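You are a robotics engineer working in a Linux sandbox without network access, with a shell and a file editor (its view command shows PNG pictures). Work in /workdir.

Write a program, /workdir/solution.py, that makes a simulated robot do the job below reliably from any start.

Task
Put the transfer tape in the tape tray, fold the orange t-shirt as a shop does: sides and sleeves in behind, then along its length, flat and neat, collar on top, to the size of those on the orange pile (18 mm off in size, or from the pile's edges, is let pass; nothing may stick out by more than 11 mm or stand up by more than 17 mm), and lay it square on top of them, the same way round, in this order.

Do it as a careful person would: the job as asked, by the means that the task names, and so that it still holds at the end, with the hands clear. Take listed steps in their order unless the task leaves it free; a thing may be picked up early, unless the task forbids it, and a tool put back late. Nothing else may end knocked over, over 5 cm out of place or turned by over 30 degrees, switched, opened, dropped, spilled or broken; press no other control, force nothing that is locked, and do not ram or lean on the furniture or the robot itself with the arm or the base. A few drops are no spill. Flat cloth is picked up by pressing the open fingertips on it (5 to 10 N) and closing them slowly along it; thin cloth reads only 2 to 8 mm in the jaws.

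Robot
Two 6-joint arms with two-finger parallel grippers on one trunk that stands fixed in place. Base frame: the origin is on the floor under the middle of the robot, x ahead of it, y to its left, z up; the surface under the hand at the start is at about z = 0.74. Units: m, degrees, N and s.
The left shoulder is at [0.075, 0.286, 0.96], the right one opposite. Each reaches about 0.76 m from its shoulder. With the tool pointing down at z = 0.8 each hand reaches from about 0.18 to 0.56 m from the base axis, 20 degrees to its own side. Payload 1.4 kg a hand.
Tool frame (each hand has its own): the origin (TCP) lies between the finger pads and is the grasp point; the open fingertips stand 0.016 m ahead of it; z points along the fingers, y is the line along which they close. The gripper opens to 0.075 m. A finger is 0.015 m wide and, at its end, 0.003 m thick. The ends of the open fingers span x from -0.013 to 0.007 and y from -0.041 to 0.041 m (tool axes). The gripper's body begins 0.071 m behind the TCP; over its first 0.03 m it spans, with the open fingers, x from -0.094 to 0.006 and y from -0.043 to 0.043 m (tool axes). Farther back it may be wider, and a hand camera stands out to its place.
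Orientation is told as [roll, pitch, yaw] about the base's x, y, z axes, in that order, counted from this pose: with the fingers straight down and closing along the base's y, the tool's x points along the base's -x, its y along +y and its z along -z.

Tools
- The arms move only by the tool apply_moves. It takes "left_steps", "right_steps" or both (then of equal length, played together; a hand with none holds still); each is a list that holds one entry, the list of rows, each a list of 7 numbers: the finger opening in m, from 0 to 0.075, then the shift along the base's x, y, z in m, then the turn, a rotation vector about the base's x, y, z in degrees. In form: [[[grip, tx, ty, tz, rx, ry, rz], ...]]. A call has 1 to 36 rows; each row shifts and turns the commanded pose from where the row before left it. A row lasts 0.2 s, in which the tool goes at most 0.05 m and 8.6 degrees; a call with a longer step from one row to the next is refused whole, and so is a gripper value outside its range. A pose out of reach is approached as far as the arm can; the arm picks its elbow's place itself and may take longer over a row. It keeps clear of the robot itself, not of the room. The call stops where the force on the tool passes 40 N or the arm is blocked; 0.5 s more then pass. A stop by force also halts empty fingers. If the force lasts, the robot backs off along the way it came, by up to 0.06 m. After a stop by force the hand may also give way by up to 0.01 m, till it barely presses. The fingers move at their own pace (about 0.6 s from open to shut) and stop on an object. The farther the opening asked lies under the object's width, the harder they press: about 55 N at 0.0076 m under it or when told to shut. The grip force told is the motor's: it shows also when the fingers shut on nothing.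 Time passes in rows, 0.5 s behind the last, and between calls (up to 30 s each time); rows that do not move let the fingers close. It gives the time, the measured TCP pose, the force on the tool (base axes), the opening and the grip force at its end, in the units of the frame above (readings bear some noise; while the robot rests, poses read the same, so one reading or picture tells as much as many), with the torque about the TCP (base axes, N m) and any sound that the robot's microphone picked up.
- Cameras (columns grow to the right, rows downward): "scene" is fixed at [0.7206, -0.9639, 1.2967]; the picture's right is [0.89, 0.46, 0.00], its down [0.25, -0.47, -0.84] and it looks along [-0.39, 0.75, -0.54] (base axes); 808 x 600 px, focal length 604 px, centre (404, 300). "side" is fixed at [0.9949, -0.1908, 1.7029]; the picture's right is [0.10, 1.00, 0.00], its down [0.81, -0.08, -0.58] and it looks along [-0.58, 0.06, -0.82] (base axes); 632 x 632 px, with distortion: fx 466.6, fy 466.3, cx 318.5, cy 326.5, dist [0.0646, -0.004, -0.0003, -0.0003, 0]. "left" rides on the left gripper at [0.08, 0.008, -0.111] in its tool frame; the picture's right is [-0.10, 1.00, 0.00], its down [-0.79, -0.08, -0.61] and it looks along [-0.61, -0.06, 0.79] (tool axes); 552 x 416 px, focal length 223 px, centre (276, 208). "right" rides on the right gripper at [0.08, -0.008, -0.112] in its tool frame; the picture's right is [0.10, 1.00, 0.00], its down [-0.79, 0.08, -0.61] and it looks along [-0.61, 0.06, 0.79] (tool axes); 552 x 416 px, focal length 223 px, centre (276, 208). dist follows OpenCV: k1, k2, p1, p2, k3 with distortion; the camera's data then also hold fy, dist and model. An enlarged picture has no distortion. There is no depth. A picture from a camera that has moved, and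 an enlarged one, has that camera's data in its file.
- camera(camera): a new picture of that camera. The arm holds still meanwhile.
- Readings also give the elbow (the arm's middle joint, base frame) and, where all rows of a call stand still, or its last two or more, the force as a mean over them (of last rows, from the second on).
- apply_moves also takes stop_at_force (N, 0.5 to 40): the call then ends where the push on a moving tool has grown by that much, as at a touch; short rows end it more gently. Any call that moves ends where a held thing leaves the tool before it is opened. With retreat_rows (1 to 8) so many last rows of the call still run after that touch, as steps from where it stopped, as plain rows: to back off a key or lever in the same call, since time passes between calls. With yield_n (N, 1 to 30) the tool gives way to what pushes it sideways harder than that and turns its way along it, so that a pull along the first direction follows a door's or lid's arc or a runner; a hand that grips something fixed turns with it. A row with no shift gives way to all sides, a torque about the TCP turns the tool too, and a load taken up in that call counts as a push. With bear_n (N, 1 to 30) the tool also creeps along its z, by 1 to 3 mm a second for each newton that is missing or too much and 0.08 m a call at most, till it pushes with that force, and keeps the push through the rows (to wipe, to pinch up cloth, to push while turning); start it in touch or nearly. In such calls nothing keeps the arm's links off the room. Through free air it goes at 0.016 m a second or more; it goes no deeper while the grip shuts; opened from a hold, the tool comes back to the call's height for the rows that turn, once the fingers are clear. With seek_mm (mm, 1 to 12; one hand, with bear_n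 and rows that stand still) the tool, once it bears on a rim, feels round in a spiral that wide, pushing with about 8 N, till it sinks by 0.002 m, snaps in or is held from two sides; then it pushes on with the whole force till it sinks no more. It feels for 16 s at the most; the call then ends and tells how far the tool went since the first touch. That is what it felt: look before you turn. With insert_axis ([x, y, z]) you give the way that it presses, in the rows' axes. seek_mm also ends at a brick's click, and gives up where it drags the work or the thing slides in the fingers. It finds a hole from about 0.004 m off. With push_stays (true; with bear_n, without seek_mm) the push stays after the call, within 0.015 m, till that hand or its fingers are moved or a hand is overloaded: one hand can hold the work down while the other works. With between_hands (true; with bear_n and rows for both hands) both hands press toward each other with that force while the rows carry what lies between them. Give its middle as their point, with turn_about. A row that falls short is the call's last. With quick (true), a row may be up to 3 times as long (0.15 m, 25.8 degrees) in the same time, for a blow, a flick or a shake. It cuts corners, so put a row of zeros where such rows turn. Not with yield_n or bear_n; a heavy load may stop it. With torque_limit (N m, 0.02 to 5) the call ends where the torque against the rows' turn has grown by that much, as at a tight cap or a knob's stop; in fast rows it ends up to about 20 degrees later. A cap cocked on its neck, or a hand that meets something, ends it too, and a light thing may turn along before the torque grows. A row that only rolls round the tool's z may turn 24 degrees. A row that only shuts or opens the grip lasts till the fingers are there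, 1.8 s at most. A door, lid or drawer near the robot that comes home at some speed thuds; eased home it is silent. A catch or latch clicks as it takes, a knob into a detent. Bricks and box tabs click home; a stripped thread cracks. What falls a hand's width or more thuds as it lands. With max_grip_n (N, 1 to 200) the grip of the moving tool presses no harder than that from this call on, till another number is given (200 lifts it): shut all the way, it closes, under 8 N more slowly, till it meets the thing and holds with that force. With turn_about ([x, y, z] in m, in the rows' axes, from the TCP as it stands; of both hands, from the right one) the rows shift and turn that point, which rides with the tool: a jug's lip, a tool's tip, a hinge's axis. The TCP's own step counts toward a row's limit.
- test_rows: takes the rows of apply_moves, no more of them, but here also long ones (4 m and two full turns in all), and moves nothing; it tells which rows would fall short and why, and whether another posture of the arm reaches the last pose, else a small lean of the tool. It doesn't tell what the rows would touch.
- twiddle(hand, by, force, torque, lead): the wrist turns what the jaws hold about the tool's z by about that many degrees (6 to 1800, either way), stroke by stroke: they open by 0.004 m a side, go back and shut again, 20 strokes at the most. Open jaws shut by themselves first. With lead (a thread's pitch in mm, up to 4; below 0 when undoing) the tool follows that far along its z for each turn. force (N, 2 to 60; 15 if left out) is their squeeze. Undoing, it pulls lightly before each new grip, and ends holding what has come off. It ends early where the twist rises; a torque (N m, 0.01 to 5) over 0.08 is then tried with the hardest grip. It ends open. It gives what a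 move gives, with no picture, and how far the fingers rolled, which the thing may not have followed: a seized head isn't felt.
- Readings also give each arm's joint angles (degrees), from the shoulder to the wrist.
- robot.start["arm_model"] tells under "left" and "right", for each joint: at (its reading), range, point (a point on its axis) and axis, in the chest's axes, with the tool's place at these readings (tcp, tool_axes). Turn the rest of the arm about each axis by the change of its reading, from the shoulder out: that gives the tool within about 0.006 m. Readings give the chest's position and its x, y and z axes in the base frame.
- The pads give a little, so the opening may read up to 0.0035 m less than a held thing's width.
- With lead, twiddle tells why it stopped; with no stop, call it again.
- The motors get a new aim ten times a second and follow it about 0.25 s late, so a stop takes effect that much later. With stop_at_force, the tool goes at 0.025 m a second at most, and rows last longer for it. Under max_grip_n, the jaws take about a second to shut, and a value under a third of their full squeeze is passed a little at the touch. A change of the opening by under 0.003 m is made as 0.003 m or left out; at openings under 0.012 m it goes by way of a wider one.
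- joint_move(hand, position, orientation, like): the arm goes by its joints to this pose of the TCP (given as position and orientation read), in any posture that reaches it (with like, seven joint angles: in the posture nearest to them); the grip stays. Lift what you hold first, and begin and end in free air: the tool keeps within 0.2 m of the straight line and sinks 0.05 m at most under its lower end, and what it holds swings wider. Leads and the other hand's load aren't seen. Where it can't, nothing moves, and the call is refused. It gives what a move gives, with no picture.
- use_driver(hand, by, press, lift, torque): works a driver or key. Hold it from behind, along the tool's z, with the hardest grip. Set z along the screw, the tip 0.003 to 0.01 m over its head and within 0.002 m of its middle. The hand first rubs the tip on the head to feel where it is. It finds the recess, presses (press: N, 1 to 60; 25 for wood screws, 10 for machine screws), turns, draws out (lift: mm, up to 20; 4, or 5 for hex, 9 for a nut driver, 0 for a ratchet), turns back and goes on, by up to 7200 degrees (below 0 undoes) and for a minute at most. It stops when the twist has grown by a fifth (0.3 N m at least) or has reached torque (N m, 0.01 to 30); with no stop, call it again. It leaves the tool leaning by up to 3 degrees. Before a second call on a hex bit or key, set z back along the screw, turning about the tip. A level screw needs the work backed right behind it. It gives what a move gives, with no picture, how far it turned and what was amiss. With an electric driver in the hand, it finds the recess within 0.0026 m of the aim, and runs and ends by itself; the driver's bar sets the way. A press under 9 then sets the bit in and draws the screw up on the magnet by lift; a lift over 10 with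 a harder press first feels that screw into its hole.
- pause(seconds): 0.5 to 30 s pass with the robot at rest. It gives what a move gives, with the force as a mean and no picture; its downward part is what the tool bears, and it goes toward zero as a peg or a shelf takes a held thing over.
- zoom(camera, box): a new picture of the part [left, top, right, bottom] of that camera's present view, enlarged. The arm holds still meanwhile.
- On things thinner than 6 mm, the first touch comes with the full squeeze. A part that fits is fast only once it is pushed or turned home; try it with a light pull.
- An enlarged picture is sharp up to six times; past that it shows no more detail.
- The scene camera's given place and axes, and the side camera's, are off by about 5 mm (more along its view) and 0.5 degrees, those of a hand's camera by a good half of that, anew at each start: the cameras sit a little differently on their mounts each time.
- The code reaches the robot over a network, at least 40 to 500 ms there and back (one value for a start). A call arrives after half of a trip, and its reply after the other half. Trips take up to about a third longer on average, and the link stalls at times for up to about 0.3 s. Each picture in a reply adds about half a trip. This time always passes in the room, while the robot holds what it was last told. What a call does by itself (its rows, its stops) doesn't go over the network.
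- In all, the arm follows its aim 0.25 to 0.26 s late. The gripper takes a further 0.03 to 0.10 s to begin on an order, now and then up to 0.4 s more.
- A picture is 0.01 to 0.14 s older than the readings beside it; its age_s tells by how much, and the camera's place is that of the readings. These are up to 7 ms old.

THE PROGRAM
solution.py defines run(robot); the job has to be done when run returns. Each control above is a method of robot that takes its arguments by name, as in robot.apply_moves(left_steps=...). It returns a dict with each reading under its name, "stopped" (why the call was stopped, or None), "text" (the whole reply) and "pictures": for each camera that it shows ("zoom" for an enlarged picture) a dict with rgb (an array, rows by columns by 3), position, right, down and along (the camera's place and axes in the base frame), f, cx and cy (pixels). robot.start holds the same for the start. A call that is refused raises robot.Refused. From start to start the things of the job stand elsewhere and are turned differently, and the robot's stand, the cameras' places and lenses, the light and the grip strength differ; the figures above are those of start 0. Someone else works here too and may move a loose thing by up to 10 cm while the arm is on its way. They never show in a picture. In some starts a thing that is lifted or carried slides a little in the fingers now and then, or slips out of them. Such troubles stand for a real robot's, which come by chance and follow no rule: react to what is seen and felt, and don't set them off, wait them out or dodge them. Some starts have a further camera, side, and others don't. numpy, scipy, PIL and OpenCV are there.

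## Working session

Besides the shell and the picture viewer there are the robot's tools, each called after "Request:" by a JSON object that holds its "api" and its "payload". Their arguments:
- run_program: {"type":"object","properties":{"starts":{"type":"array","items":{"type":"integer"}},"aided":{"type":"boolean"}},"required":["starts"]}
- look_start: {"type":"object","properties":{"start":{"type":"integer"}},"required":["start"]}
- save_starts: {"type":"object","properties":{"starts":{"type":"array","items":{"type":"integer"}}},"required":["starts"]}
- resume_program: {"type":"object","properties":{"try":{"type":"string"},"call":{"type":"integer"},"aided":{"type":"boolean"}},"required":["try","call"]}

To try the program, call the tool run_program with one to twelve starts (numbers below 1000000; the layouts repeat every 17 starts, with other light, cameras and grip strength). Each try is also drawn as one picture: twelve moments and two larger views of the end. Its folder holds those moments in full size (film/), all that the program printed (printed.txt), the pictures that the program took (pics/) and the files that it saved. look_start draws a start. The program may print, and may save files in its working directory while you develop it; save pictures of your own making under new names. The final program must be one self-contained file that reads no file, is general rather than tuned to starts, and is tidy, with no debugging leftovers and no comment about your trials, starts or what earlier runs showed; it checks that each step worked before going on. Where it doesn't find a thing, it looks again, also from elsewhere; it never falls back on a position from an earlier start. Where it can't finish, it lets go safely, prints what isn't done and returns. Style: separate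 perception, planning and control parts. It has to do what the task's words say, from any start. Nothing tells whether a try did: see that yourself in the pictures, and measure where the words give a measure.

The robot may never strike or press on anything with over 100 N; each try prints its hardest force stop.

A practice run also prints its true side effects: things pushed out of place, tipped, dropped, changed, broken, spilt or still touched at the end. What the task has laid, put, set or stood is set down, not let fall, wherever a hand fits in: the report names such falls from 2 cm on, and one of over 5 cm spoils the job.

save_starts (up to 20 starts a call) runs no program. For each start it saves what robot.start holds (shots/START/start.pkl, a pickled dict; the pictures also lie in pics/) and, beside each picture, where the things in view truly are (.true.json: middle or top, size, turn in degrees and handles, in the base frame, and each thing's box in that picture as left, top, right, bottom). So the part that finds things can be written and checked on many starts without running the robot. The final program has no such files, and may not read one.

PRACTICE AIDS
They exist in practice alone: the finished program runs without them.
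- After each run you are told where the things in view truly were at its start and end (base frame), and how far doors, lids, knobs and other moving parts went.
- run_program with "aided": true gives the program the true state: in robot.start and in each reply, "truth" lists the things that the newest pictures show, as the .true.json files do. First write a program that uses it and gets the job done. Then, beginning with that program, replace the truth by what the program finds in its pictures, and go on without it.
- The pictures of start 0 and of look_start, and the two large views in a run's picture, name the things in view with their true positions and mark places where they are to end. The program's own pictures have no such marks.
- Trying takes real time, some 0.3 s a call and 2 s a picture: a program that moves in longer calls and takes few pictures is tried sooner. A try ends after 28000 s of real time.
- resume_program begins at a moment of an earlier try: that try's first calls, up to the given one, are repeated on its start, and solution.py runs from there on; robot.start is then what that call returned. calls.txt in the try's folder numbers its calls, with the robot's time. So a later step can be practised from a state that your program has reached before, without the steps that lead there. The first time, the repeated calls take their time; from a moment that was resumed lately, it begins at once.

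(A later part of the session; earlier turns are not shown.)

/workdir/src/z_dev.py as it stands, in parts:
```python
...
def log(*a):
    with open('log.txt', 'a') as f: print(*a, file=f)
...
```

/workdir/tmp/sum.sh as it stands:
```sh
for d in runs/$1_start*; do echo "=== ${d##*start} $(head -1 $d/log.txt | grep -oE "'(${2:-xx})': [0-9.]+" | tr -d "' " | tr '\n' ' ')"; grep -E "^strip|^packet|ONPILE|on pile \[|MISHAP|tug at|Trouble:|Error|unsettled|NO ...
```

```bash
cd /workdir; bash tmp/sum.sh 049 xx | sed -E 's/ADCB/ /; s/, /,/g'; python3 tmp/u2.py 049 379 380 381 382 383 384; cp tmp/m.png tmp/m1.png;  python3 tmp/u2.py 049 385 386 387 388 389 390
```

```text
=== 379 
 unsettled [-2.6 0.3 -5.5]|S0.2011|S0.1998|P[0.2372 0.2229]t1.1|P[0.238 0.2225]t-0.4|on pile [-9.2 6.7 1.5 16.4]
   mid [-3,8] 1.4   [[-118,-93],[115,-88],[111,111],[-119,101]] neck [97,-2] 0.817
tug1 [[0,0],[6,-9],[1,0],[0,0]]|on pile [-2.2 2.9 0.8 7.9]
   mid [2,2] 0.7   [[-113,-96],[121,-99],[117,105],[-116,99]] neck [101,-6] 0.816
=== 380 
S0.2021|S0.2017|P[0.2473 0.2316]t-3.1|P[0.2426 0.2286]t-2.5|on pile [ 2.8 -3.1 1.2 5.5]
   mid [1,-2] 2.3   [[-109,-111],[116,-96],[112,103],[-116,95]] neck [96,-7] 0.82
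=== 381 
 NOTE 81 ['stopped in row 3 (left hand): the held thing left the tool; the commanded pose is now the measured one']| STOPPED 81 stopped in row 3 (left hand): the held thing left the tool; the commanded pose is now the measured one| NOTE 82 ['stopped in row 1 (left hand): the held thing left the tool; the commanded pose is now the measured one']| STOPPED 82 stopped in row 1 (left hand): the held thing left the tool; the commanded pose is now the measured one|S0.2040|S0.2022|P[0.2432 0.2306]t-1.3|P[0.2413 0.2257]t2.1|on pile [10.6 6. -0.9 12.4]
   mid [12,5] 2.0   [[-106,-104],[132,-88],[126,110],[-105,103]] neck [101,-6] 0.819
tug0 [[-7,-6],[0,0],[0,0],[-3,0]]|on pile [ 4.6 -0.8 -1.2 6.7]
   mid [6,-1] 1.7   [[-112,-111],[125,-96],[122,104],[-112,97]] neck [94,-15] 0.819
=== 382 
S0.2038|S0.2019|P[0.2311 0.2187]t0.8|P[0.2444 0.2191]t-0.7|on pile [ 5.4 8.1 4.7 17.9]
   mid [2,7] 3.9   [[-110,-103],[122,-88],[112,124],[-115,97]] neck [105,-15] 0.819
tug0 [[-14,3],[3,-6],[0,0],[0,0]]|on pile [-6.4 -0.7 -2.3 10.6]
   mid [-7,1] -0.5   [[-128,-101],[106,-105],[110,109],[-116,99]] neck [91,-33] 0.82
=== 383 
 MISHAP the cloth cannot be pinched up|S0.1962|S0.1954|P[0.2421 0.2174]t0.7|P[0.239 0.208]t2.1|on pile [-12.8 4.2 6.6 25.2]
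   mid [-12,4] 5.7   [[-121,-109],[112,-83],[93,117],[-133,90]] neck [85,3] 0.812
tug1 [[-7,5],[7,-11],[7,1],[0,0]]|on pile [-3.2 -4.6 4. 12.7]
   mid [-3,-5] 4.0   [[-114,-113],[116,-95],[106,105],[-122,83]] neck [100,-7] 0.814
tug0 [[-7,5],[0,0],[8,1],[0,0]]|on pile [-0. -0.5 1.7 3.8]
   mid [-3,-8] 5.8   [[-108,-117],[117,-95],[104,106],[-126,74]] neck [97,-9] 0.814
=== 384 
S0.2086|S0.2038|P[0.2411 0.2339]t-0.2|P[0.2417 0.2281]t4.2|on pile [ 8.5 -7.9 -4.4 17.1]
   mid [16,-9] -5.1   [[-114,-102],[124,-116],[142,79],[-89,102]] neck [106,-30] 0.818
tug0 [[-18,-10],[0,0],[10,19],[0,0]]|on pile [-14.1 -17.4 -4.6 27. ]
   mid [-2,-18] -7.0   [[-137,-107],[102,-125],[130,66],[-103,95]] neck [87,-48] 0.818
tug2 [[0,0],[0,0],[11,20],[0,0]]|on pile [10.4 -8.1 -2.8 15.7]
   mid [14,-8] -4.0   [[-118,-103],[125,-116],[142,88],[-93,98]] neck [105,-31] 0.817
tug0 [[-20,-8],[0,0],[9,19],[0,0]]|on pile [ 1.6 -15. -4.7 24.9]
   mid [3,-16] -5.8   [[-133,-109],[110,-121],[134,72],[-100,94]] neck [86,-53] 0.817
tug2 [[-16,-6],[0,0],[12,24],[0,0]]| MISHAP the cloth cannot be pinched up|on pile [ 1.7 -15.5 -4.8 25.6]
   mid [3,-15] -6.4   [[-134,-107],[108,-122],[133,75],[-95,96]] neck [87,-54] 0.817
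tug2 [[-10,-6],[0,0],[10,19],[0,0]]|on pile [ 7.4 -11. -4. 19.4]
   mid [9,-10] -7.3   [[-131,-100],[112,-124],[135,84],[-83,101]] neck [93,-53] 0.817
tug2 [[-14,-7],[0,0],[8,16],[0,0]]| MISHAP the cloth cannot be pinched up|on pile [ 5.4 -11.5 -4.2 20.3]
   mid [12,-9] -8.1   [[-128,-98],[113,-123],[140,81],[-78,103]] neck [97,-54] 0.817
<run_path>.Trouble: the shirt does not come to lie square
=== 385 
S0.2057|S0.2024|P[0.2358 0.2242]t1.5|P[0.2376 0.224 ]t-0.5|on pile [ 5.1 -6.3 -1.9 10.1]
   mid [14,-4] -0.2   [[-104,-108],[127,-101],[132,96],[-99,97]] neck [112,-17] 0.817
tug0 [[-11,-4],[0,0],[5,13],[0,0]]|on pile [ 0.2 -10.9 -2.5 16.1]
   mid [9,-10] -0.0   [[-111,-116],[123,-107],[127,91],[-104,91]] neck [104,-28] 0.817
tug2 [[-8,-2],[0,0],[6,16],[0,0]]| MISHAP the cloth cannot be pinched up|on pile [ -1.3 -12.3 -2.6 17.6]
   mid [10,-8] 0.1   [[-110,-115],[124,-107],[125,96],[-101,93]] neck [106,-28] 0.817
tug2 [[-4,-1],[0,0],[5,12],[0,0]]|on pile [ 1. -9.9 -2. 13.9]
   mid [11,-6] 0.7   [[-108,-113],[126,-104],[125,100],[-101,93]] neck [108,-25] 0.817
tug2 [[-5,-1],[0,0],[4,11],[0,0]]|on pile [ 6.6 -1.7 1.1 8.6]
   mid [17,2] 0.8   [[-102,-105],[132,-95],[128,108],[-92,101]] neck [118,-16] 0.816
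=== 386 
S0.2054|S0.2022|P[0.249 0.2212]t-3.5|P[0.2491 0.2199]t1.1|on pile [ 8.4 -4.9 -0.5 9.4]
   mid [6,-1] 1.8   [[-116,-108],[128,-96],[125,106],[-115,93]] neck [93,-21] 0.815
=== 387 
S0.2008|S0.1970|P[0.2385 0.2199]t0.6|P[0.2349 0.2145]t2.2|on pile [-1.7 10.4 2.9 16.3]
   mid [-6,12] 3.1   [[-118,-94],[115,-78],[107,117],[-127,103]] neck [91,1] 0.814
tug1 [[-7,-1],[5,-9],[0,0],[0,0]]| MISHAP the cloth cannot be pinched up|on pile [-1.1 10.1 3.1 16.6]
   mid [-5,12] 3.2   [[-117,-94],[116,-78],[107,117],[-126,103]] neck [92,1] 0.814
tug1 [[-8,-1],[5,-8],[0,0],[0,0]]|on pile [ 2.3 9.5 2.6 14.9]
   mid [-2,12] 3.4   [[-112,-94],[116,-77],[107,117],[-121,101]] neck [100,-6] 0.817
tug0 [[-9,-2],[3,-5],[0,0],[0,0]]|on pile [-5. 5.6 1.6 8.8]
   mid [-9,8] 2.4   [[-123,-98],[110,-83],[105,112],[-127,100]] neck [90,-14] 0.814
=== 388 
S0.2034|S0.1994|P[0.2502 0.2309]t0.2|P[0.2448 0.2292]t-0.9|on pile [ 2.8 -8.4 -5.4 19.8]
   mid [16,-11] -2.8   [[-102,-110],[121,-114],[137,84],[-93,97]] neck [112,-27] 0.815
tug0 [[-11,-11],[0,0],[10,18],[0,0]]|on pile [ -7.8 -14.3 -2.5 19.4]
   mid [5,-17] -2.2   [[-116,-116],[114,-118],[126,78],[-104,86]] neck [103,-39] 0.814
tug2 [[-2,2],[0,0],[8,14],[0,0]]|on pile [ 0.3 -13.5 -5.2 24.4]
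   mid [10,-12] -2.8   [[-113,-110],[117,-118],[130,87],[-95,91]] neck [109,-38] 0.813
tug0 [[-12,-8],[0,0],[12,22],[0,0]]|on pile [-16.1 -22.3 -1.6 25.6]
   mid [3,-19] -1.9   [[-118,-120],[109,-119],[123,80],[-104,83]] neck [99,-49] 0.814
tug2 [[-7,6],[0,0],[12,26],[0,0]]|on pile [ 4.4 -10.6 -2.4 15.5]
   mid [18,-5] -1.6   [[-102,-104],[128,-112],[129,99],[-83,96]] neck [120,-32] 0.813
tug2 [[-14,-5],[0,0],[8,18],[0,0]]| MISHAP the cloth cannot be pinched up|on pile [ 5. -10.2 -2.2 14.6]
   mid [19,-5] -2.0   [[-102,-104],[128,-112],[130,98],[-80,98]] neck [120,-32] 0.813
tug0 [[-10,-3],[0,0],[6,12],[0,0]]|on pile [ 3.6 -11.6 -2.2 16.2]
   mid [17,-7] -1.8   [[-106,-108],[128,-113],[129,96],[-83,96]] neck [107,-52] 0.815
=== 389 
S0.2108|S0.2038|P[0.2568 0.2272]t-5.4|P[0.2489 0.2225]t3.4|on pile [ 17.4 -18.9 -12. 45.3]
   mid [22,-10] -6.3   [[-106,-92],[125,-118],[148,74],[-79,94]] neck [116,-45] 0.821
tug3 [[0,0],[0,0],[4,8],[-39,-4]]|on pile [ 14.6 -10.3 -4. 22.2]
   mid [12,-11] -2.0   [[-108,-97],[128,-116],[134,83],[-107,85]] neck [101,-26] 0.816
tug3 [[0,0],[0,0],[1,1],[-20,2]]|on pile [ 5.2 -4.8 -1.7 8.4]
   mid [5,-9] 0.3   [[-110,-101],[128,-113],[122,89],[-122,88]] neck [90,-10] 0.822
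=== 390 
S0.2058|S0.2027|P[0.2438 0.2254]t-2.1|P[0.242 0.2177]t2.4|on pile [0.8 1.9 3.6 9.3]
   mid [9,3] 3.7   [[-104,-106],[131,-88],[118,111],[-110,93]] neck [100,-3] 0.819
```

View /workdir/tmp/m1.png

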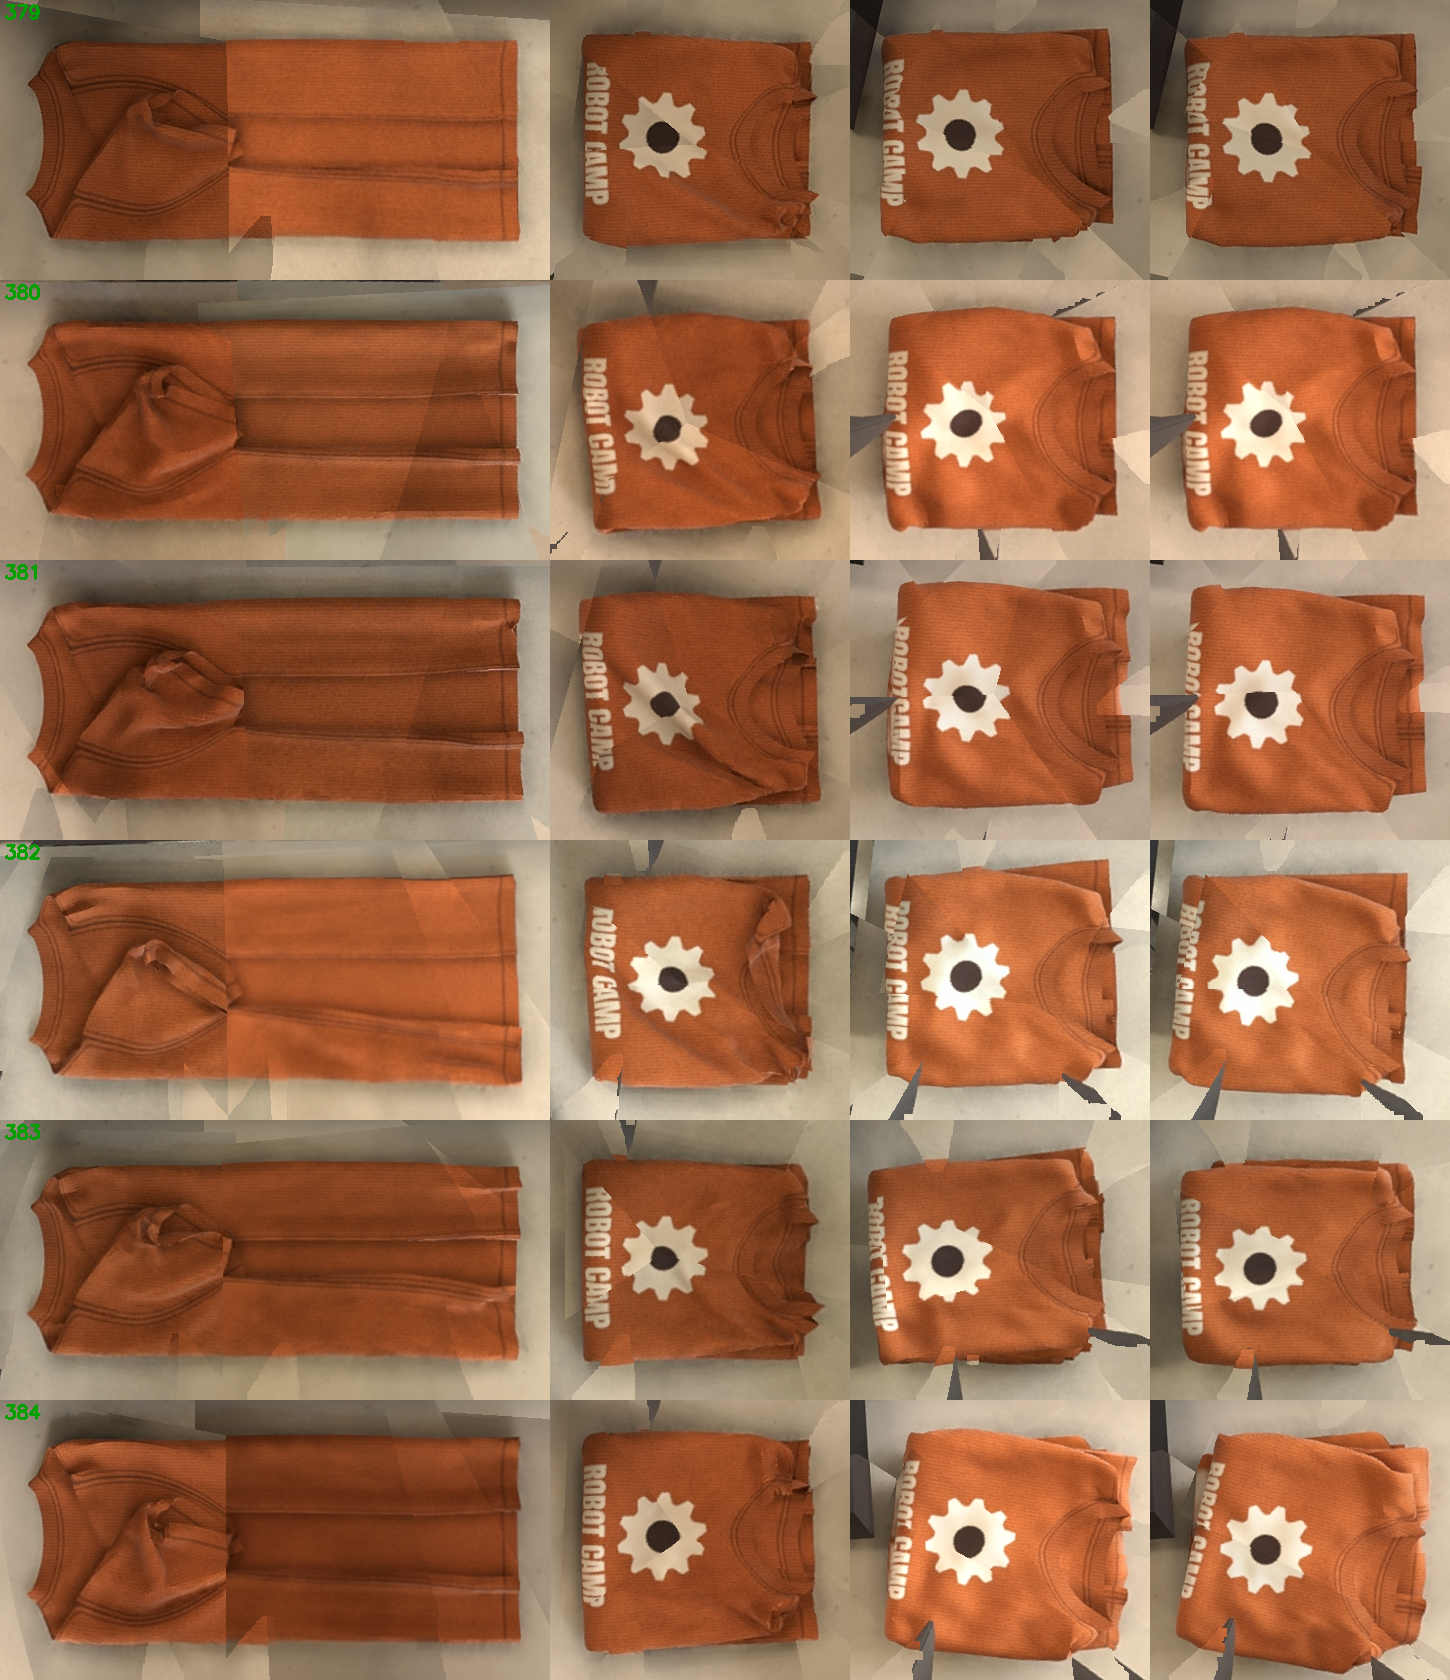

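View /workdir/tmp/m.png

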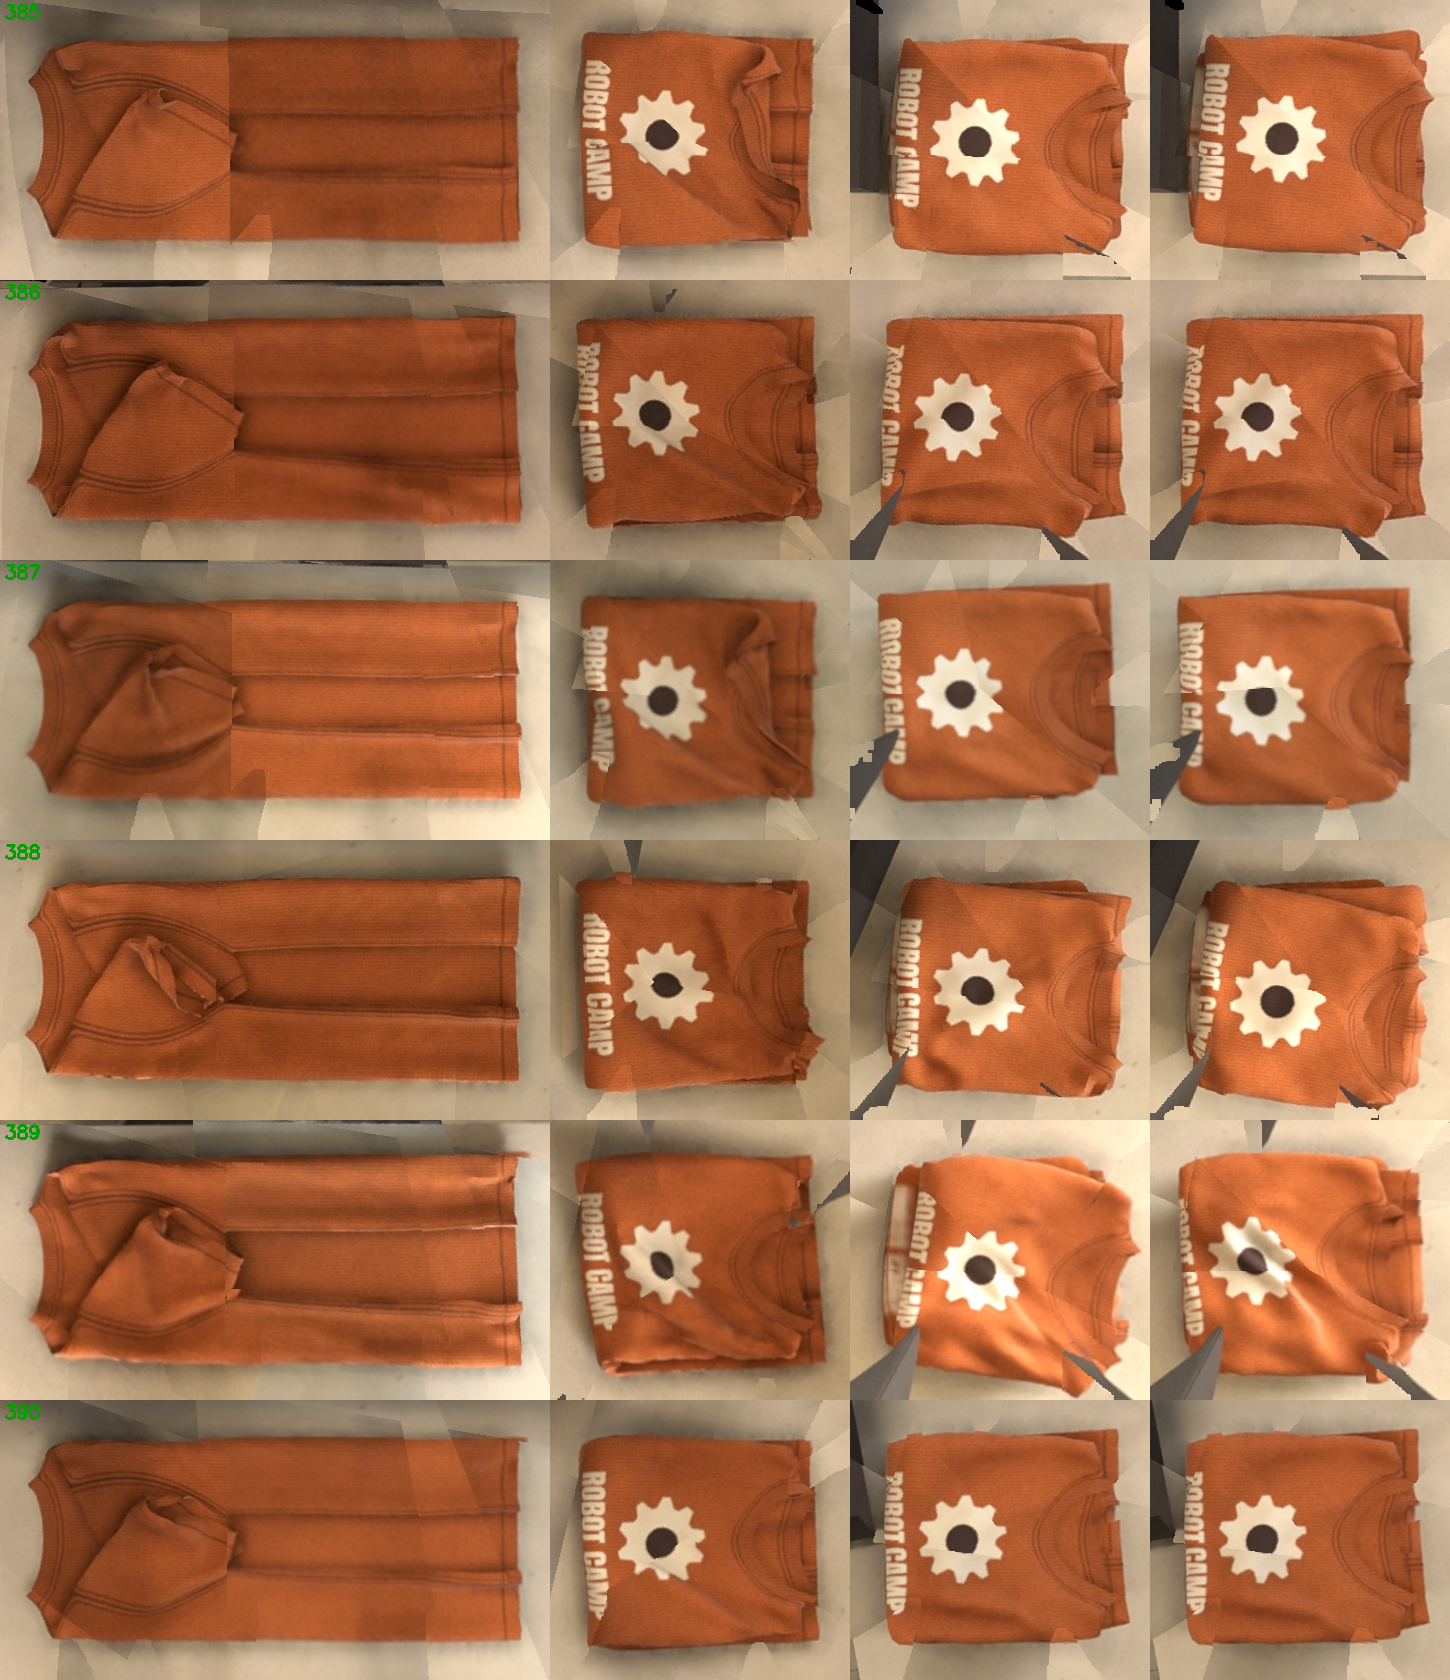

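```bash
cd /workdir; cat > tmp/w3.py <<'EOF'
import re,glob,sys,numpy as np
np.set_printoptions(precision=1,suppress=True,linewidth=220)
num=lambda s:[float(x) for x in re.findall(r'-?\d+\.?\d*(?:e-?\d+)?',s)]
for d in sorted(glob.glob(f'runs/{sys.argv[1]}_start*')):
    L=open(d+'/log.txt').read().split('\n')
    D=[eval(l.split('DRAG')[1]) for l in L if 'DRAG' in l]
    p=[num(l) for l in L if l.startswith('pile')][-1]; i=max(i for i,l in enumerate(L) if l.startswith('packet')); k=num(L[i])
    a=np.radians(p[3]); R=np.array([[np.cos(a),np.sin(a)],[-np.sin(a),np.cos(a)]]); pk=1000*R@(np.array(k[:2])-p[:2])
    t=eval(L[i+1].split('TRUTH')[1].rsplit('}',1)[0].strip()+'}'); c=np.array(t['corners'])[:,:2]; c=c[np.argsort(np.arctan2(*(c-c.mean(0)).T[::-1]))]
    on=[l for l in L if 'ONPILE' in l][0]; o=num(on)
    print(d[-3:],int(d[-3:])%17,'start',pk,'%.1f'%(k[3]-p[3]),c.astype(int).tolist(),'neck',t['neck'][0][:2],'drop',o[:3],'neck',o[11:13],'seen',o[-3:])
    print('    err',' '.join('%d,%d,%d'%(*(np.array(s[2])-s[1]).round(),round(s[3])) for s in D[1::2]),'gap',D[-1][-1])
    print('    dirs',' | '.join(' '.join('%.1f'%np.degrees(np.arctan2(*(np.array(s[4][j][:2])-s[2])[::-1])) for j in (1,2,3)) for s in D if s[4]))
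print([ (s[0],s[1]) for s in D]); print([s[4] for s in D if s[4]])
EOF
python3 tmp/w3.py 049
```

```text
379 5 start [153.1 355.3] 44.5 [[-116, -93], [113, -99], [114, 100], [-113, 105]] neck [99, -8] drop [-3.0, 8.0, 1.4] neck [97.0, -2.0] seen [-2.0, -1.0, -0.1]
    err 2,1,-1 1,0,-1 0,3,0 0,-1,0 0,0,2 gap 0.0065
    dirs -31.9 35.4 87.4 | 26.2 76.8 135.6 | 14.2 63.2 118.9 | 6.9 51.7 107.4 | -0.8 42.6 95.5
380 6 start [152.7 363.6] 42.4 [[-109, -104], [115, -102], [110, 99], [-113, 93]] neck [98, -5] drop [1.0, -2.0, 2.3] neck [96.0, -7.0] seen [-7.0, 0.0, 0.5]
    err 0,-1,0 0,1,1 0,-1,-1 0,-2,1 0,2,2 gap 0.0072
    dirs -45.8 34.7 86.6 | 25.4 75.6 131.7 | 14.2 61.9 115.5 | 6.7 50.5 104.4 | -1.3 41.8 92.8
381 7 start [150.6 365.8] 47.1 [[-106, -108], [119, -104], [114, 102], [-111, 102]] neck [93, -7] drop [12.0, 5.0, 2.0] neck [101.0, -6.0] seen [-4.0, -3.0, 0.5]
    err -1,1,0 0,1,-1 1,0,0 0,0,-1 5,1,3 gap 0.0063
    dirs -38.9 34.3 85.4 | 25.5 75.5 131.1 | 14.2 62.1 114.7 | 6.6 50.9 102.1 | 1.7 42.2 91.9
382 8 start [157.9 362.5] 44.2 [[-112, -99], [105, -108], [106, 106], [-118, 100]] neck [107, -15] drop [2.0, 7.0, 3.9] neck [105.0, -15.0] seen [-2.0, -3.0, 1.0]
    err 0,0,1 1,-1,1 -2,1,0 -2,1,1 4,-2,3 gap 0.0061
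    dirs -40.5 29.9 85.5 | 23.2 76.6 131.2 | 11.1 62.4 115.6 | 6.8 51.4 103.9 | 0.0 45.2 94.8
383 9 start [151.8 364.3] 47.1 [[-115, -102], [112, -101], [108, 101], [-114, 97]] neck [99, -6] drop [-12.0, 4.0, 5.7] neck [85.0, 3.0] seen [-3.0, -1.0, -0.3]
    err 1,0,0 1,1,1 0,1,0 1,-1,0 1,-1,2 gap 0.0064
    dirs -59.3 35.7 90.0 | 26.7 79.2 136.4 | 14.4 64.6 119.4 | 10.3 53.1 110.2 | 0.5 45.0 98.4
384 10 start [146.9 361.7] 49.2 [[-119, -103], [118, -100], [113, 105], [-113, 109]] neck [100, 3] drop [16.0, -9.0, -5.1] neck [106.0, -30.0] seen [2.0, -7.0, 0.2]
    err -1,2,1 0,0,-1 1,0,1 0,-1,0 5,0,3 gap 0.0063
    dirs 31.4 82.3 139.3 | 22.1 71.0 126.0 | 9.8 57.2 109.6 | 4.0 47.4 98.3 | -3.7 37.4 88.3
385 11 start [147.2 356.3] 44.4 [[-107, -109], [115, -102], [115, 102], [-112, 101]] neck [101, -9] drop [14.0, -4.0, -0.2] neck [112.0, -17.0] seen [-3.0, -1.0, 0.4]
    err 0,0,0 2,0,1 2,-1,0 1,-1,0 1,-1,3 gap 0.0046
    dirs -48.3 34.4 85.3 | 25.0 74.2 130.2 | 13.4 60.4 113.2 | 4.0 48.5 101.1 | -3.3 38.3 89.4
386 12 start [135.2 364.5] 46.2 [[-112, -106], [123, -100], [116, 105], [-120, 98]] neck [96, -11] drop [6.0, -1.0, 1.8] neck [93.0, -21.0] seen [-5.0, -5.0, 0.9]
    err 1,0,2 -1,0,-1 2,0,-1 0,0,1 4,-2,5 gap 0.006
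    dirs -54.4 37.9 88.5 | 28.4 76.1 132.7 | 17.0 62.8 116.9 | 9.0 50.8 105.4 | 0.9 41.8 93.4
387 13 start [151.3 364. ] 47.3 [[-115, -90], [114, -98], [117, 99], [-111, 107]] neck [52, -16] drop [-6.0, 12.0, 3.1] neck [91.0, 1.0] seen [-7.0, -4.0, 0.5]
    err 1,0,2 -2,2,-2 0,-1,1 0,0,0 6,1,4 gap 0.0061
    dirs -47.2 33.6 84.9 | 25.6 74.5 133.5 | 16.4 63.2 119.2 | 10.8 51.2 107.8 | 2.0 43.6 96.3
388 14 start [155.  347.6] 44.1 [[-106, -107], [117, -106], [119, 100], [-114, 97]] neck [106, -9] drop [16.0, -11.0, -2.8] neck [112.0, -27.0] seen [-3.0, -1.0, 0.4]
    err 1,1,0 0,0,2 -1,-1,1 -1,-1,-1 2,-3,4 gap 0.0061
    dirs -46.0 31.0 84.3 | 21.5 73.0 127.9 | 9.6 58.9 111.6 | 1.8 48.3 101.5 | -4.4 38.7 91.2
389 15 start [ 68.3 362.8] 48.5 [[-97, -109], [125, -102], [110, 106], [-116, 96]] neck [98, -11] drop [22.0, -10.0, -6.3] neck [116.0, -45.0] seen [-3.0, -4.0, 0.7]
    err -2,0,-2 1,2,-2 0,1,-2 0,-1,0 8,1,6 gap 0.0036
    dirs -52.8 45.5 97.8 | 31.8 83.1 137.6 | 14.9 65.1 117.9 | 0.3 49.3 102.9 | -7.5 34.9 86.0
390 16 start [146.4 361.9] 47.4 [[-114, -102], [119, -102], [110, 102], [-112, 98]] neck [99, -4] drop [9.0, 3.0, 3.7] neck [100.0, -3.0] seen [-2.0, -3.0, 0.2]
    err 0,-1,0 0,0,1 1,0,0 1,0,1 3,0,2 gap 0.0063
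    dirs -50.3 36.7 88.9 | 26.7 77.1 132.8 | 14.7 63.2 116.5 | 6.2 50.9 104.6 | -0.6 42.0 93.2
[(6, [128.1, 79.8]), (7, [116.3, 55.8]), (8, [100.8, 32.5]), (9, [81.5, 10.5]), (10, [58.4, -10.0]), (11, [31.9, -28.4]), (12, [2.4, -44.7]), (13, [-29.6, -58.9]), (14, [-63.8, -71.5]), (15, [-100.0, -82.9])]
[[[-22.0, 143.8, 37.0], [129.3, 39.2, 101.0], [273.9, 172.6, 12.0], [121.0, 307.4, 11.0]], [[93.3, -7.3, 101.0], [260.3, 99.8, 11.0], [140.2, 265.2, 11.0], [-30.9, 131.9, 40.0]], [[41.0, -47.8, 101.0], [227.2, 22.2, 11.0], [153.8, 209.8, 11.0], [-43.9, 125.3, 52.0]], [[-24.2, -79.6, 98.0], [176.2, -36.3, 10.0], [142.5, 151.7, 11.0], [-72.9, 111.7, 65.0]], [[-94.8, -104.2, 59.0], [132.6, -85.4, 48.0], [121.3, 113.0, 40.0], [-106.7, 97.1, 65.0]]]
```

```bash
cd /workdir; cat > tmp/w4.py <<'EOF'
import re,glob,sys,numpy as np
from scipy.optimize import least_squares
np.set_printoptions(precision=1,suppress=True,linewidth=220)
num=lambda s:[float(x) for x in re.findall(r'-?\d+\.?\d*(?:e-?\d+)?',s)]
hd=lambda v:np.degrees(np.arctan2(v[1],v[0]))
R=[]
for d in sorted(glob.glob(f'runs/{sys.argv[1]}_start*')):
    L=open(d+'/log.txt').read().split('\n'); D=[eval(l.split('DRAG')[1]) for l in L if 'DRAG' in l]
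    H=np.array([s[2] for s in D]); obs={}
    for i,s in enumerate(D):
        if s[4]:
            c=np.array(s[4]); k=np.linalg.norm(c[:,:2]-s[2],axis=1).argmin(); c=np.roll(c,-k,0)[:,:2]; obs[i]=c
    o=num([l for l in L if 'ONPILE' in l][0])
    R.append((d[-3:],H,obs,o[2]))
def step(psi,a,b,L):
    n=10
    for _ in range(n): v=(b-a)/n; psi+=np.degrees((np.cos(np.radians(psi))*-v[1]+np.sin(np.radians(psi))*v[0])/L)
    return psi
for name,H,obs,th in R:
    ks=sorted(obs); psi={k:hd(obs[k][2]-H[k]) for k in ks}; hem={k:hd(obs[k][2]-obs[k][1])-90 for k in ks}; Ls=[]
    for a,b in zip(ks,ks[1:]):
        def f(L):
            p=psi[a]
            for i in range(a,b): p=step(p,H[i],H[i+1],L[0])
            return p-psi[b]
        Ls.append(least_squares(f,[200.]).x[0])
    print(name,'L',np.array(Ls).round(),'psi',np.array(list(psi.values())),'hem',np.array(list(hem.values())),'dist',np.array([np.linalg.norm(obs[k][2]-H[k]) for k in ks]).round(),th)
EOF
python3 tmp/w4.py 049
```

```text
379 L [159. 144. 164. 217.] psi [87.4 76.8 63.2 51.7 42.6] hem [45.2 33.9 19.1  7.3  1.4] dist [249. 259. 265. 267. 288.] 1.4
380 L [147. 127. 160. 224.] psi [86.6 75.6 61.9 50.5 41.8] hem [43.1 31.6 17.   5.9  0.7] dist [252. 261. 267. 270. 291.] 2.3
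381 L [159. 134. 172. 197.] psi [85.4 75.5 62.1 50.9 42.2] hem [42.6 31.8 17.2  7.6  1.5] dist [263. 272. 280. 285. 304.] 2.0
382 L [180. 147. 173. 256.] psi [85.5 76.6 62.4 51.4 45.2] hem [40.9 31.6 15.9  7.4  2.2] dist [257. 266. 273. 275. 299.] 3.9
383 L [167. 141. 170. 249.] psi [90.  79.2 64.6 53.1 45. ] hem [49.1 37.9 21.5 12.1  5.6] dist [242. 252. 260. 260. 284.] 5.7
384 L [125. 114. 164. 141.] psi [82.3 71.  57.2 47.4 37.4] hem [38.8 26.9 11.4  3.9 -5.2] dist [263. 273. 279. 284. 298.] -5.1
385 L [124. 121. 155. 168.] psi [85.3 74.2 60.4 48.5 38.3] hem [44.  32.1 17.2  6.7 -1.8] dist [259. 269. 276. 278. 297.] -0.2
386 L [140. 127. 173. 200.] psi [88.5 76.1 62.8 50.8 41.8] hem [46.9 33.  18.2  8.1 -0.1] dist [263. 278. 283. 282. 307.] 1.8
387 L [169. 149. 168. 223.] psi [84.9 74.5 63.2 51.2 43.6] hem [42.9 31.8 18.7 10.4  2.7] dist [251. 263. 269. 270. 293.] 3.1
388 L [133. 121. 163. 144.] psi [84.3 73.  58.9 48.3 38.7] hem [40.2 27.3 12.9  2.9 -4.9] dist [254. 263. 269. 274. 290.] -2.8
389 L [ 89. 116. 164. 170.] psi [97.8 83.1 65.1 49.3 34.9] hem [55.5 39.7 21.2  5.8 -6.5] dist [260. 267. 272. 274. 291.] -6.3
390 L [140. 134. 165. 211.] psi [88.9 77.1 63.2 50.9 42. ] hem [48.6 36.  21.4 10.2  3.3] dist [252. 262. 268. 271. 293.] 3.7/workdir/tmp/w4.py:17: RuntimeWarning: divide by zero encountered in scalar divide
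  for _ in range(n): v=(b-a)/n; psi+=np.degrees((np.cos(np.radians(psi))*-v[1]+np.sin(np.radians(psi))*v[0])/L)
/workdir/tmp/w4.py:17: RuntimeWarning: invalid value encountered in cos
  for _ in range(n): v=(b-a)/n; psi+=np.degrees((np.cos(np.radians(psi))*-v[1]+np.sin(np.radians(psi))*v[0])/L)
/workdir/tmp/w4.py:17: RuntimeWarning: invalid value encountered in sin
  for _ in range(n): v=(b-a)/n; psi+=np.degrees((np.cos(np.radians(psi))*-v[1]+np.sin(np.radians(psi))*v[0])/L)
```

```bash
cd /workdir; cat >> tmp/w4.py <<'EOF'
print()
# hem-based model
data=[]
for name,H,obs,th in R:
    ks=sorted(obs); hem=np.array([hd(obs[k][2]-obs[k][1])-90 for k in ks]); psi=np.array([hd(obs[k][2]-H[k]) for k in ks]); data.append((name,H,ks,hem,psi,th))
def sim(h,H,a,b,L,skew):
    p=h+skew
    for i in range(a,b): p=step(p,H[i],H[i+1],L)
    return p-skew
for label,col in (('hem',3),('psi',4)):
  for k0 in (1,2,3):
    def res(x): return np.array([sim(d[col][k0]-(col==4)*43,d[1],d[2][k0],9,x[0],x[1])-d[5] for d in data])
    for L in (130,160,200,260):
        f=least_squares(lambda x:res([L,x[0]]),[42.]); print(label,'from step',7+2*k0,'L',L,'skew %.1f'%f.x[0],'sd %.2f'%f.fun.std(),f.fun)
for seg in range(4):
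    for skew in (38,42,46):
        f=least_squares(lambda x:[sim(d[3][seg],d[1],d[2][seg],d[2][seg+1],x[0],skew)-d[3][seg+1] for d in data],[170.]); print('seg',seg,'skew',skew,'L %.0f'%f.x[0],'sd %.2f'%f.fun.std(),f.fun)
EOF
python3 tmp/w4.py 049 2>&1 | tail -36
```

```text
hem from step 9 L 130 skew 32.7 sd 2.54 [-0.7 -1.9 -0.4 -1.2 -3.2  5.8  0.5 -0.6 -1.3  4.1  1.4 -2.6]
hem from step 9 L 160 skew 37.6 sd 2.40 [-0.5 -2.  -0.6 -1.7 -2.8  5.2  0.4 -0.6 -1.4  3.4  2.8 -2.2]
hem from step 9 L 200 skew 44.7 sd 2.36 [-0.2 -2.1 -0.9 -2.2 -2.4  4.4  0.4 -0.7 -1.6  2.5  4.3 -1.7]
hem from step 9 L 260 skew 56.5 sd 2.51 [ 0.1 -2.4 -1.2 -2.7 -1.7  3.4  0.4 -0.8 -1.8  1.5  6.2 -1.1]
hem from step 11 L 130 skew 30.1 sd 2.22 [-0.2 -2.  -0.4 -1.  -2.8  5.   0.4 -0.7 -1.1  3.7  1.1 -2.1]
hem from step 11 L 160 skew 33.7 sd 2.07 [ 0.  -2.  -0.6 -1.5 -2.6  4.4  0.3 -0.7 -1.1  3.1  2.2 -1.7]
hem from step 11 L 200 skew 38.8 sd 2.01 [ 0.2 -2.  -0.7 -2.  -2.3  3.7  0.3 -0.8 -1.   2.4  3.4 -1.2]
hem from step 11 L 260 skew 46.8 sd 2.08 [ 0.4 -2.1 -0.9 -2.6 -2.   2.8  0.3 -0.8 -0.9  1.7  4.7 -0.7]
hem from step 13 L 130 skew 27.8 sd 1.98 [-1.2 -3.1 -0.3 -0.5 -1.8  4.7  0.2 -0.2  0.4  2.7  0.8 -1.6]
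hem from step 13 L 160 skew 30.5 sd 1.87 [-1.1 -3.1 -0.4 -0.9 -1.6  4.4  0.2 -0.2  0.5  2.1  1.5 -1.3]
hem from step 13 L 200 skew 34.3 sd 1.82 [-1.  -3.1 -0.4 -1.3 -1.4  4.1  0.2 -0.3  0.7  1.6  2.2 -1.1]
hem from step 13 L 260 skew 40.2 sd 1.81 [-0.9 -3.1 -0.5 -1.7 -1.1  3.8  0.1 -0.3  0.8  1.   2.9 -0.8]
psi from step 9 L 130 skew 32.8 sd 2.73 [-0.8 -1.8 -0.3 -0.8 -3.6  6.   0.2 -0.6 -1.4  4.6  1.5 -3.1]
psi from step 9 L 160 skew 37.8 sd 2.63 [-0.6 -1.8 -0.5 -1.2 -3.5  5.4  0.1 -0.7 -1.6  4.1  2.8 -2.9]
psi from step 9 L 200 skew 44.8 sd 2.62 [-0.4 -1.8 -0.7 -1.5 -3.2  4.8 -0.1 -0.8 -1.8  3.6  4.4 -2.7]
psi from step 9 L 260 skew 56.9 sd 2.74 [-0.1 -1.9 -1.  -1.7 -2.9  3.9 -0.3 -0.9 -2.1  2.9  6.3 -2.3]
psi from step 11 L 130 skew 30.8 sd 2.48 [-0.3 -1.9 -0.3 -0.3 -3.2  5.5 -0.  -0.7 -1.   4.3  0.9 -3. ]
psi from step 11 L 160 skew 34.8 sd 2.34 [-0.1 -1.8 -0.4 -0.6 -3.1  4.9 -0.2 -0.7 -1.   3.7  2.  -2.8]
psi from step 11 L 200 skew 40.4 sd 2.26 [ 0.1 -1.8 -0.5 -1.  -3.   4.3 -0.3 -0.7 -0.9  3.2  3.1 -2.6]
psi from step 11 L 260 skew 49.4 sd 2.25 [ 0.2 -1.8 -0.6 -1.3 -2.9  3.6 -0.4 -0.8 -0.8  2.7  4.4 -2.4]
psi from step 13 L 130 skew 27.7 sd 2.35 [-0.3 -2.2 -0.2  0.  -3.   5.  -0.4 -0.3 -0.9  4.1  1.1 -2.9]
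psi from step 13 L 160 skew 30.5 sd 2.26 [-0.1 -2.  -0.2 -0.3 -2.9  4.8 -0.5 -0.4 -0.9  3.7  1.9 -2.8]
psi from step 13 L 200 skew 34.3 sd 2.21 [ 0.  -1.9 -0.2 -0.6 -2.8  4.5 -0.6 -0.4 -0.9  3.3  2.6 -2.7]
psi from step 13 L 260 skew 40.1 sd 2.19 [ 0.2 -1.8 -0.3 -0.9 -2.7  4.2 -0.7 -0.5 -0.9  2.9  3.3 -2.6]
seg 0 skew 38 L 113 sd 2.14 [-1.2 -0.3 -0.8 -1.3 -2.8  1.7  1.1  0.4 -2.   2.1  5.4 -0.8]
seg 0 skew 42 L 129 sd 2.04 [-1.2 -0.3 -0.8 -1.6 -2.6  1.4  1.   0.5 -1.9  2.   5.3 -0.6]
seg 0 skew 46 L 146 sd 1.97 [-1.2 -0.3 -0.9 -1.8 -2.4  1.2  1.   0.7 -1.8  1.8  5.1 -0.4]
seg 1 skew 38 L 99 sd 1.34 [-1.5  0.7  0.2 -0.8 -1.6  2.9  0.6  0.9 -0.5  1.5  0.8 -1.7]
seg 1 skew 42 L 114 sd 1.18 [-1.3  0.4  0.1 -0.7 -1.3  2.6  0.5  0.7 -0.7  1.2  0.9 -1.6]
seg 1 skew 46 L 128 sd 1.05 [-1.1  0.3 -0.  -0.5 -1.   2.3  0.4  0.6 -0.9  0.9  1.  -1.4]
seg 2 skew 38 L 155 sd 1.29 [ 1.8  1.8 -0.3 -0.8 -1.4  0.   0.3 -0.7 -2.5  1.6  1.  -0.5]
seg 2 skew 42 L 179 sd 1.26 [ 1.8  1.6 -0.4 -0.9 -1.3 -0.4  0.3 -0.7 -2.4  1.4  1.4 -0.3]
seg 2 skew 46 L 203 sd 1.25 [ 1.8  1.5 -0.5 -1.  -1.3 -0.7  0.3 -0.7 -2.3  1.2  1.6 -0.1]
seg 3 skew 38 L 209 sd 1.79 [-1.8 -2.3 -0.7 -0.5 -2.   3.4  1.   0.9  0.3  2.7  1.7 -1.4]
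seg 3 skew 42 L 243 sd 1.74 [-1.8 -2.3 -0.8 -0.8 -1.9  3.1  0.9  0.8  0.3  2.4  2.1 -1.3]
seg 3 skew 46 L 277 sd 1.72 [-1.8 -2.4 -0.8 -1.  -1.8  3.   0.9  0.8  0.3  2.1  2.4 -1.2]
```

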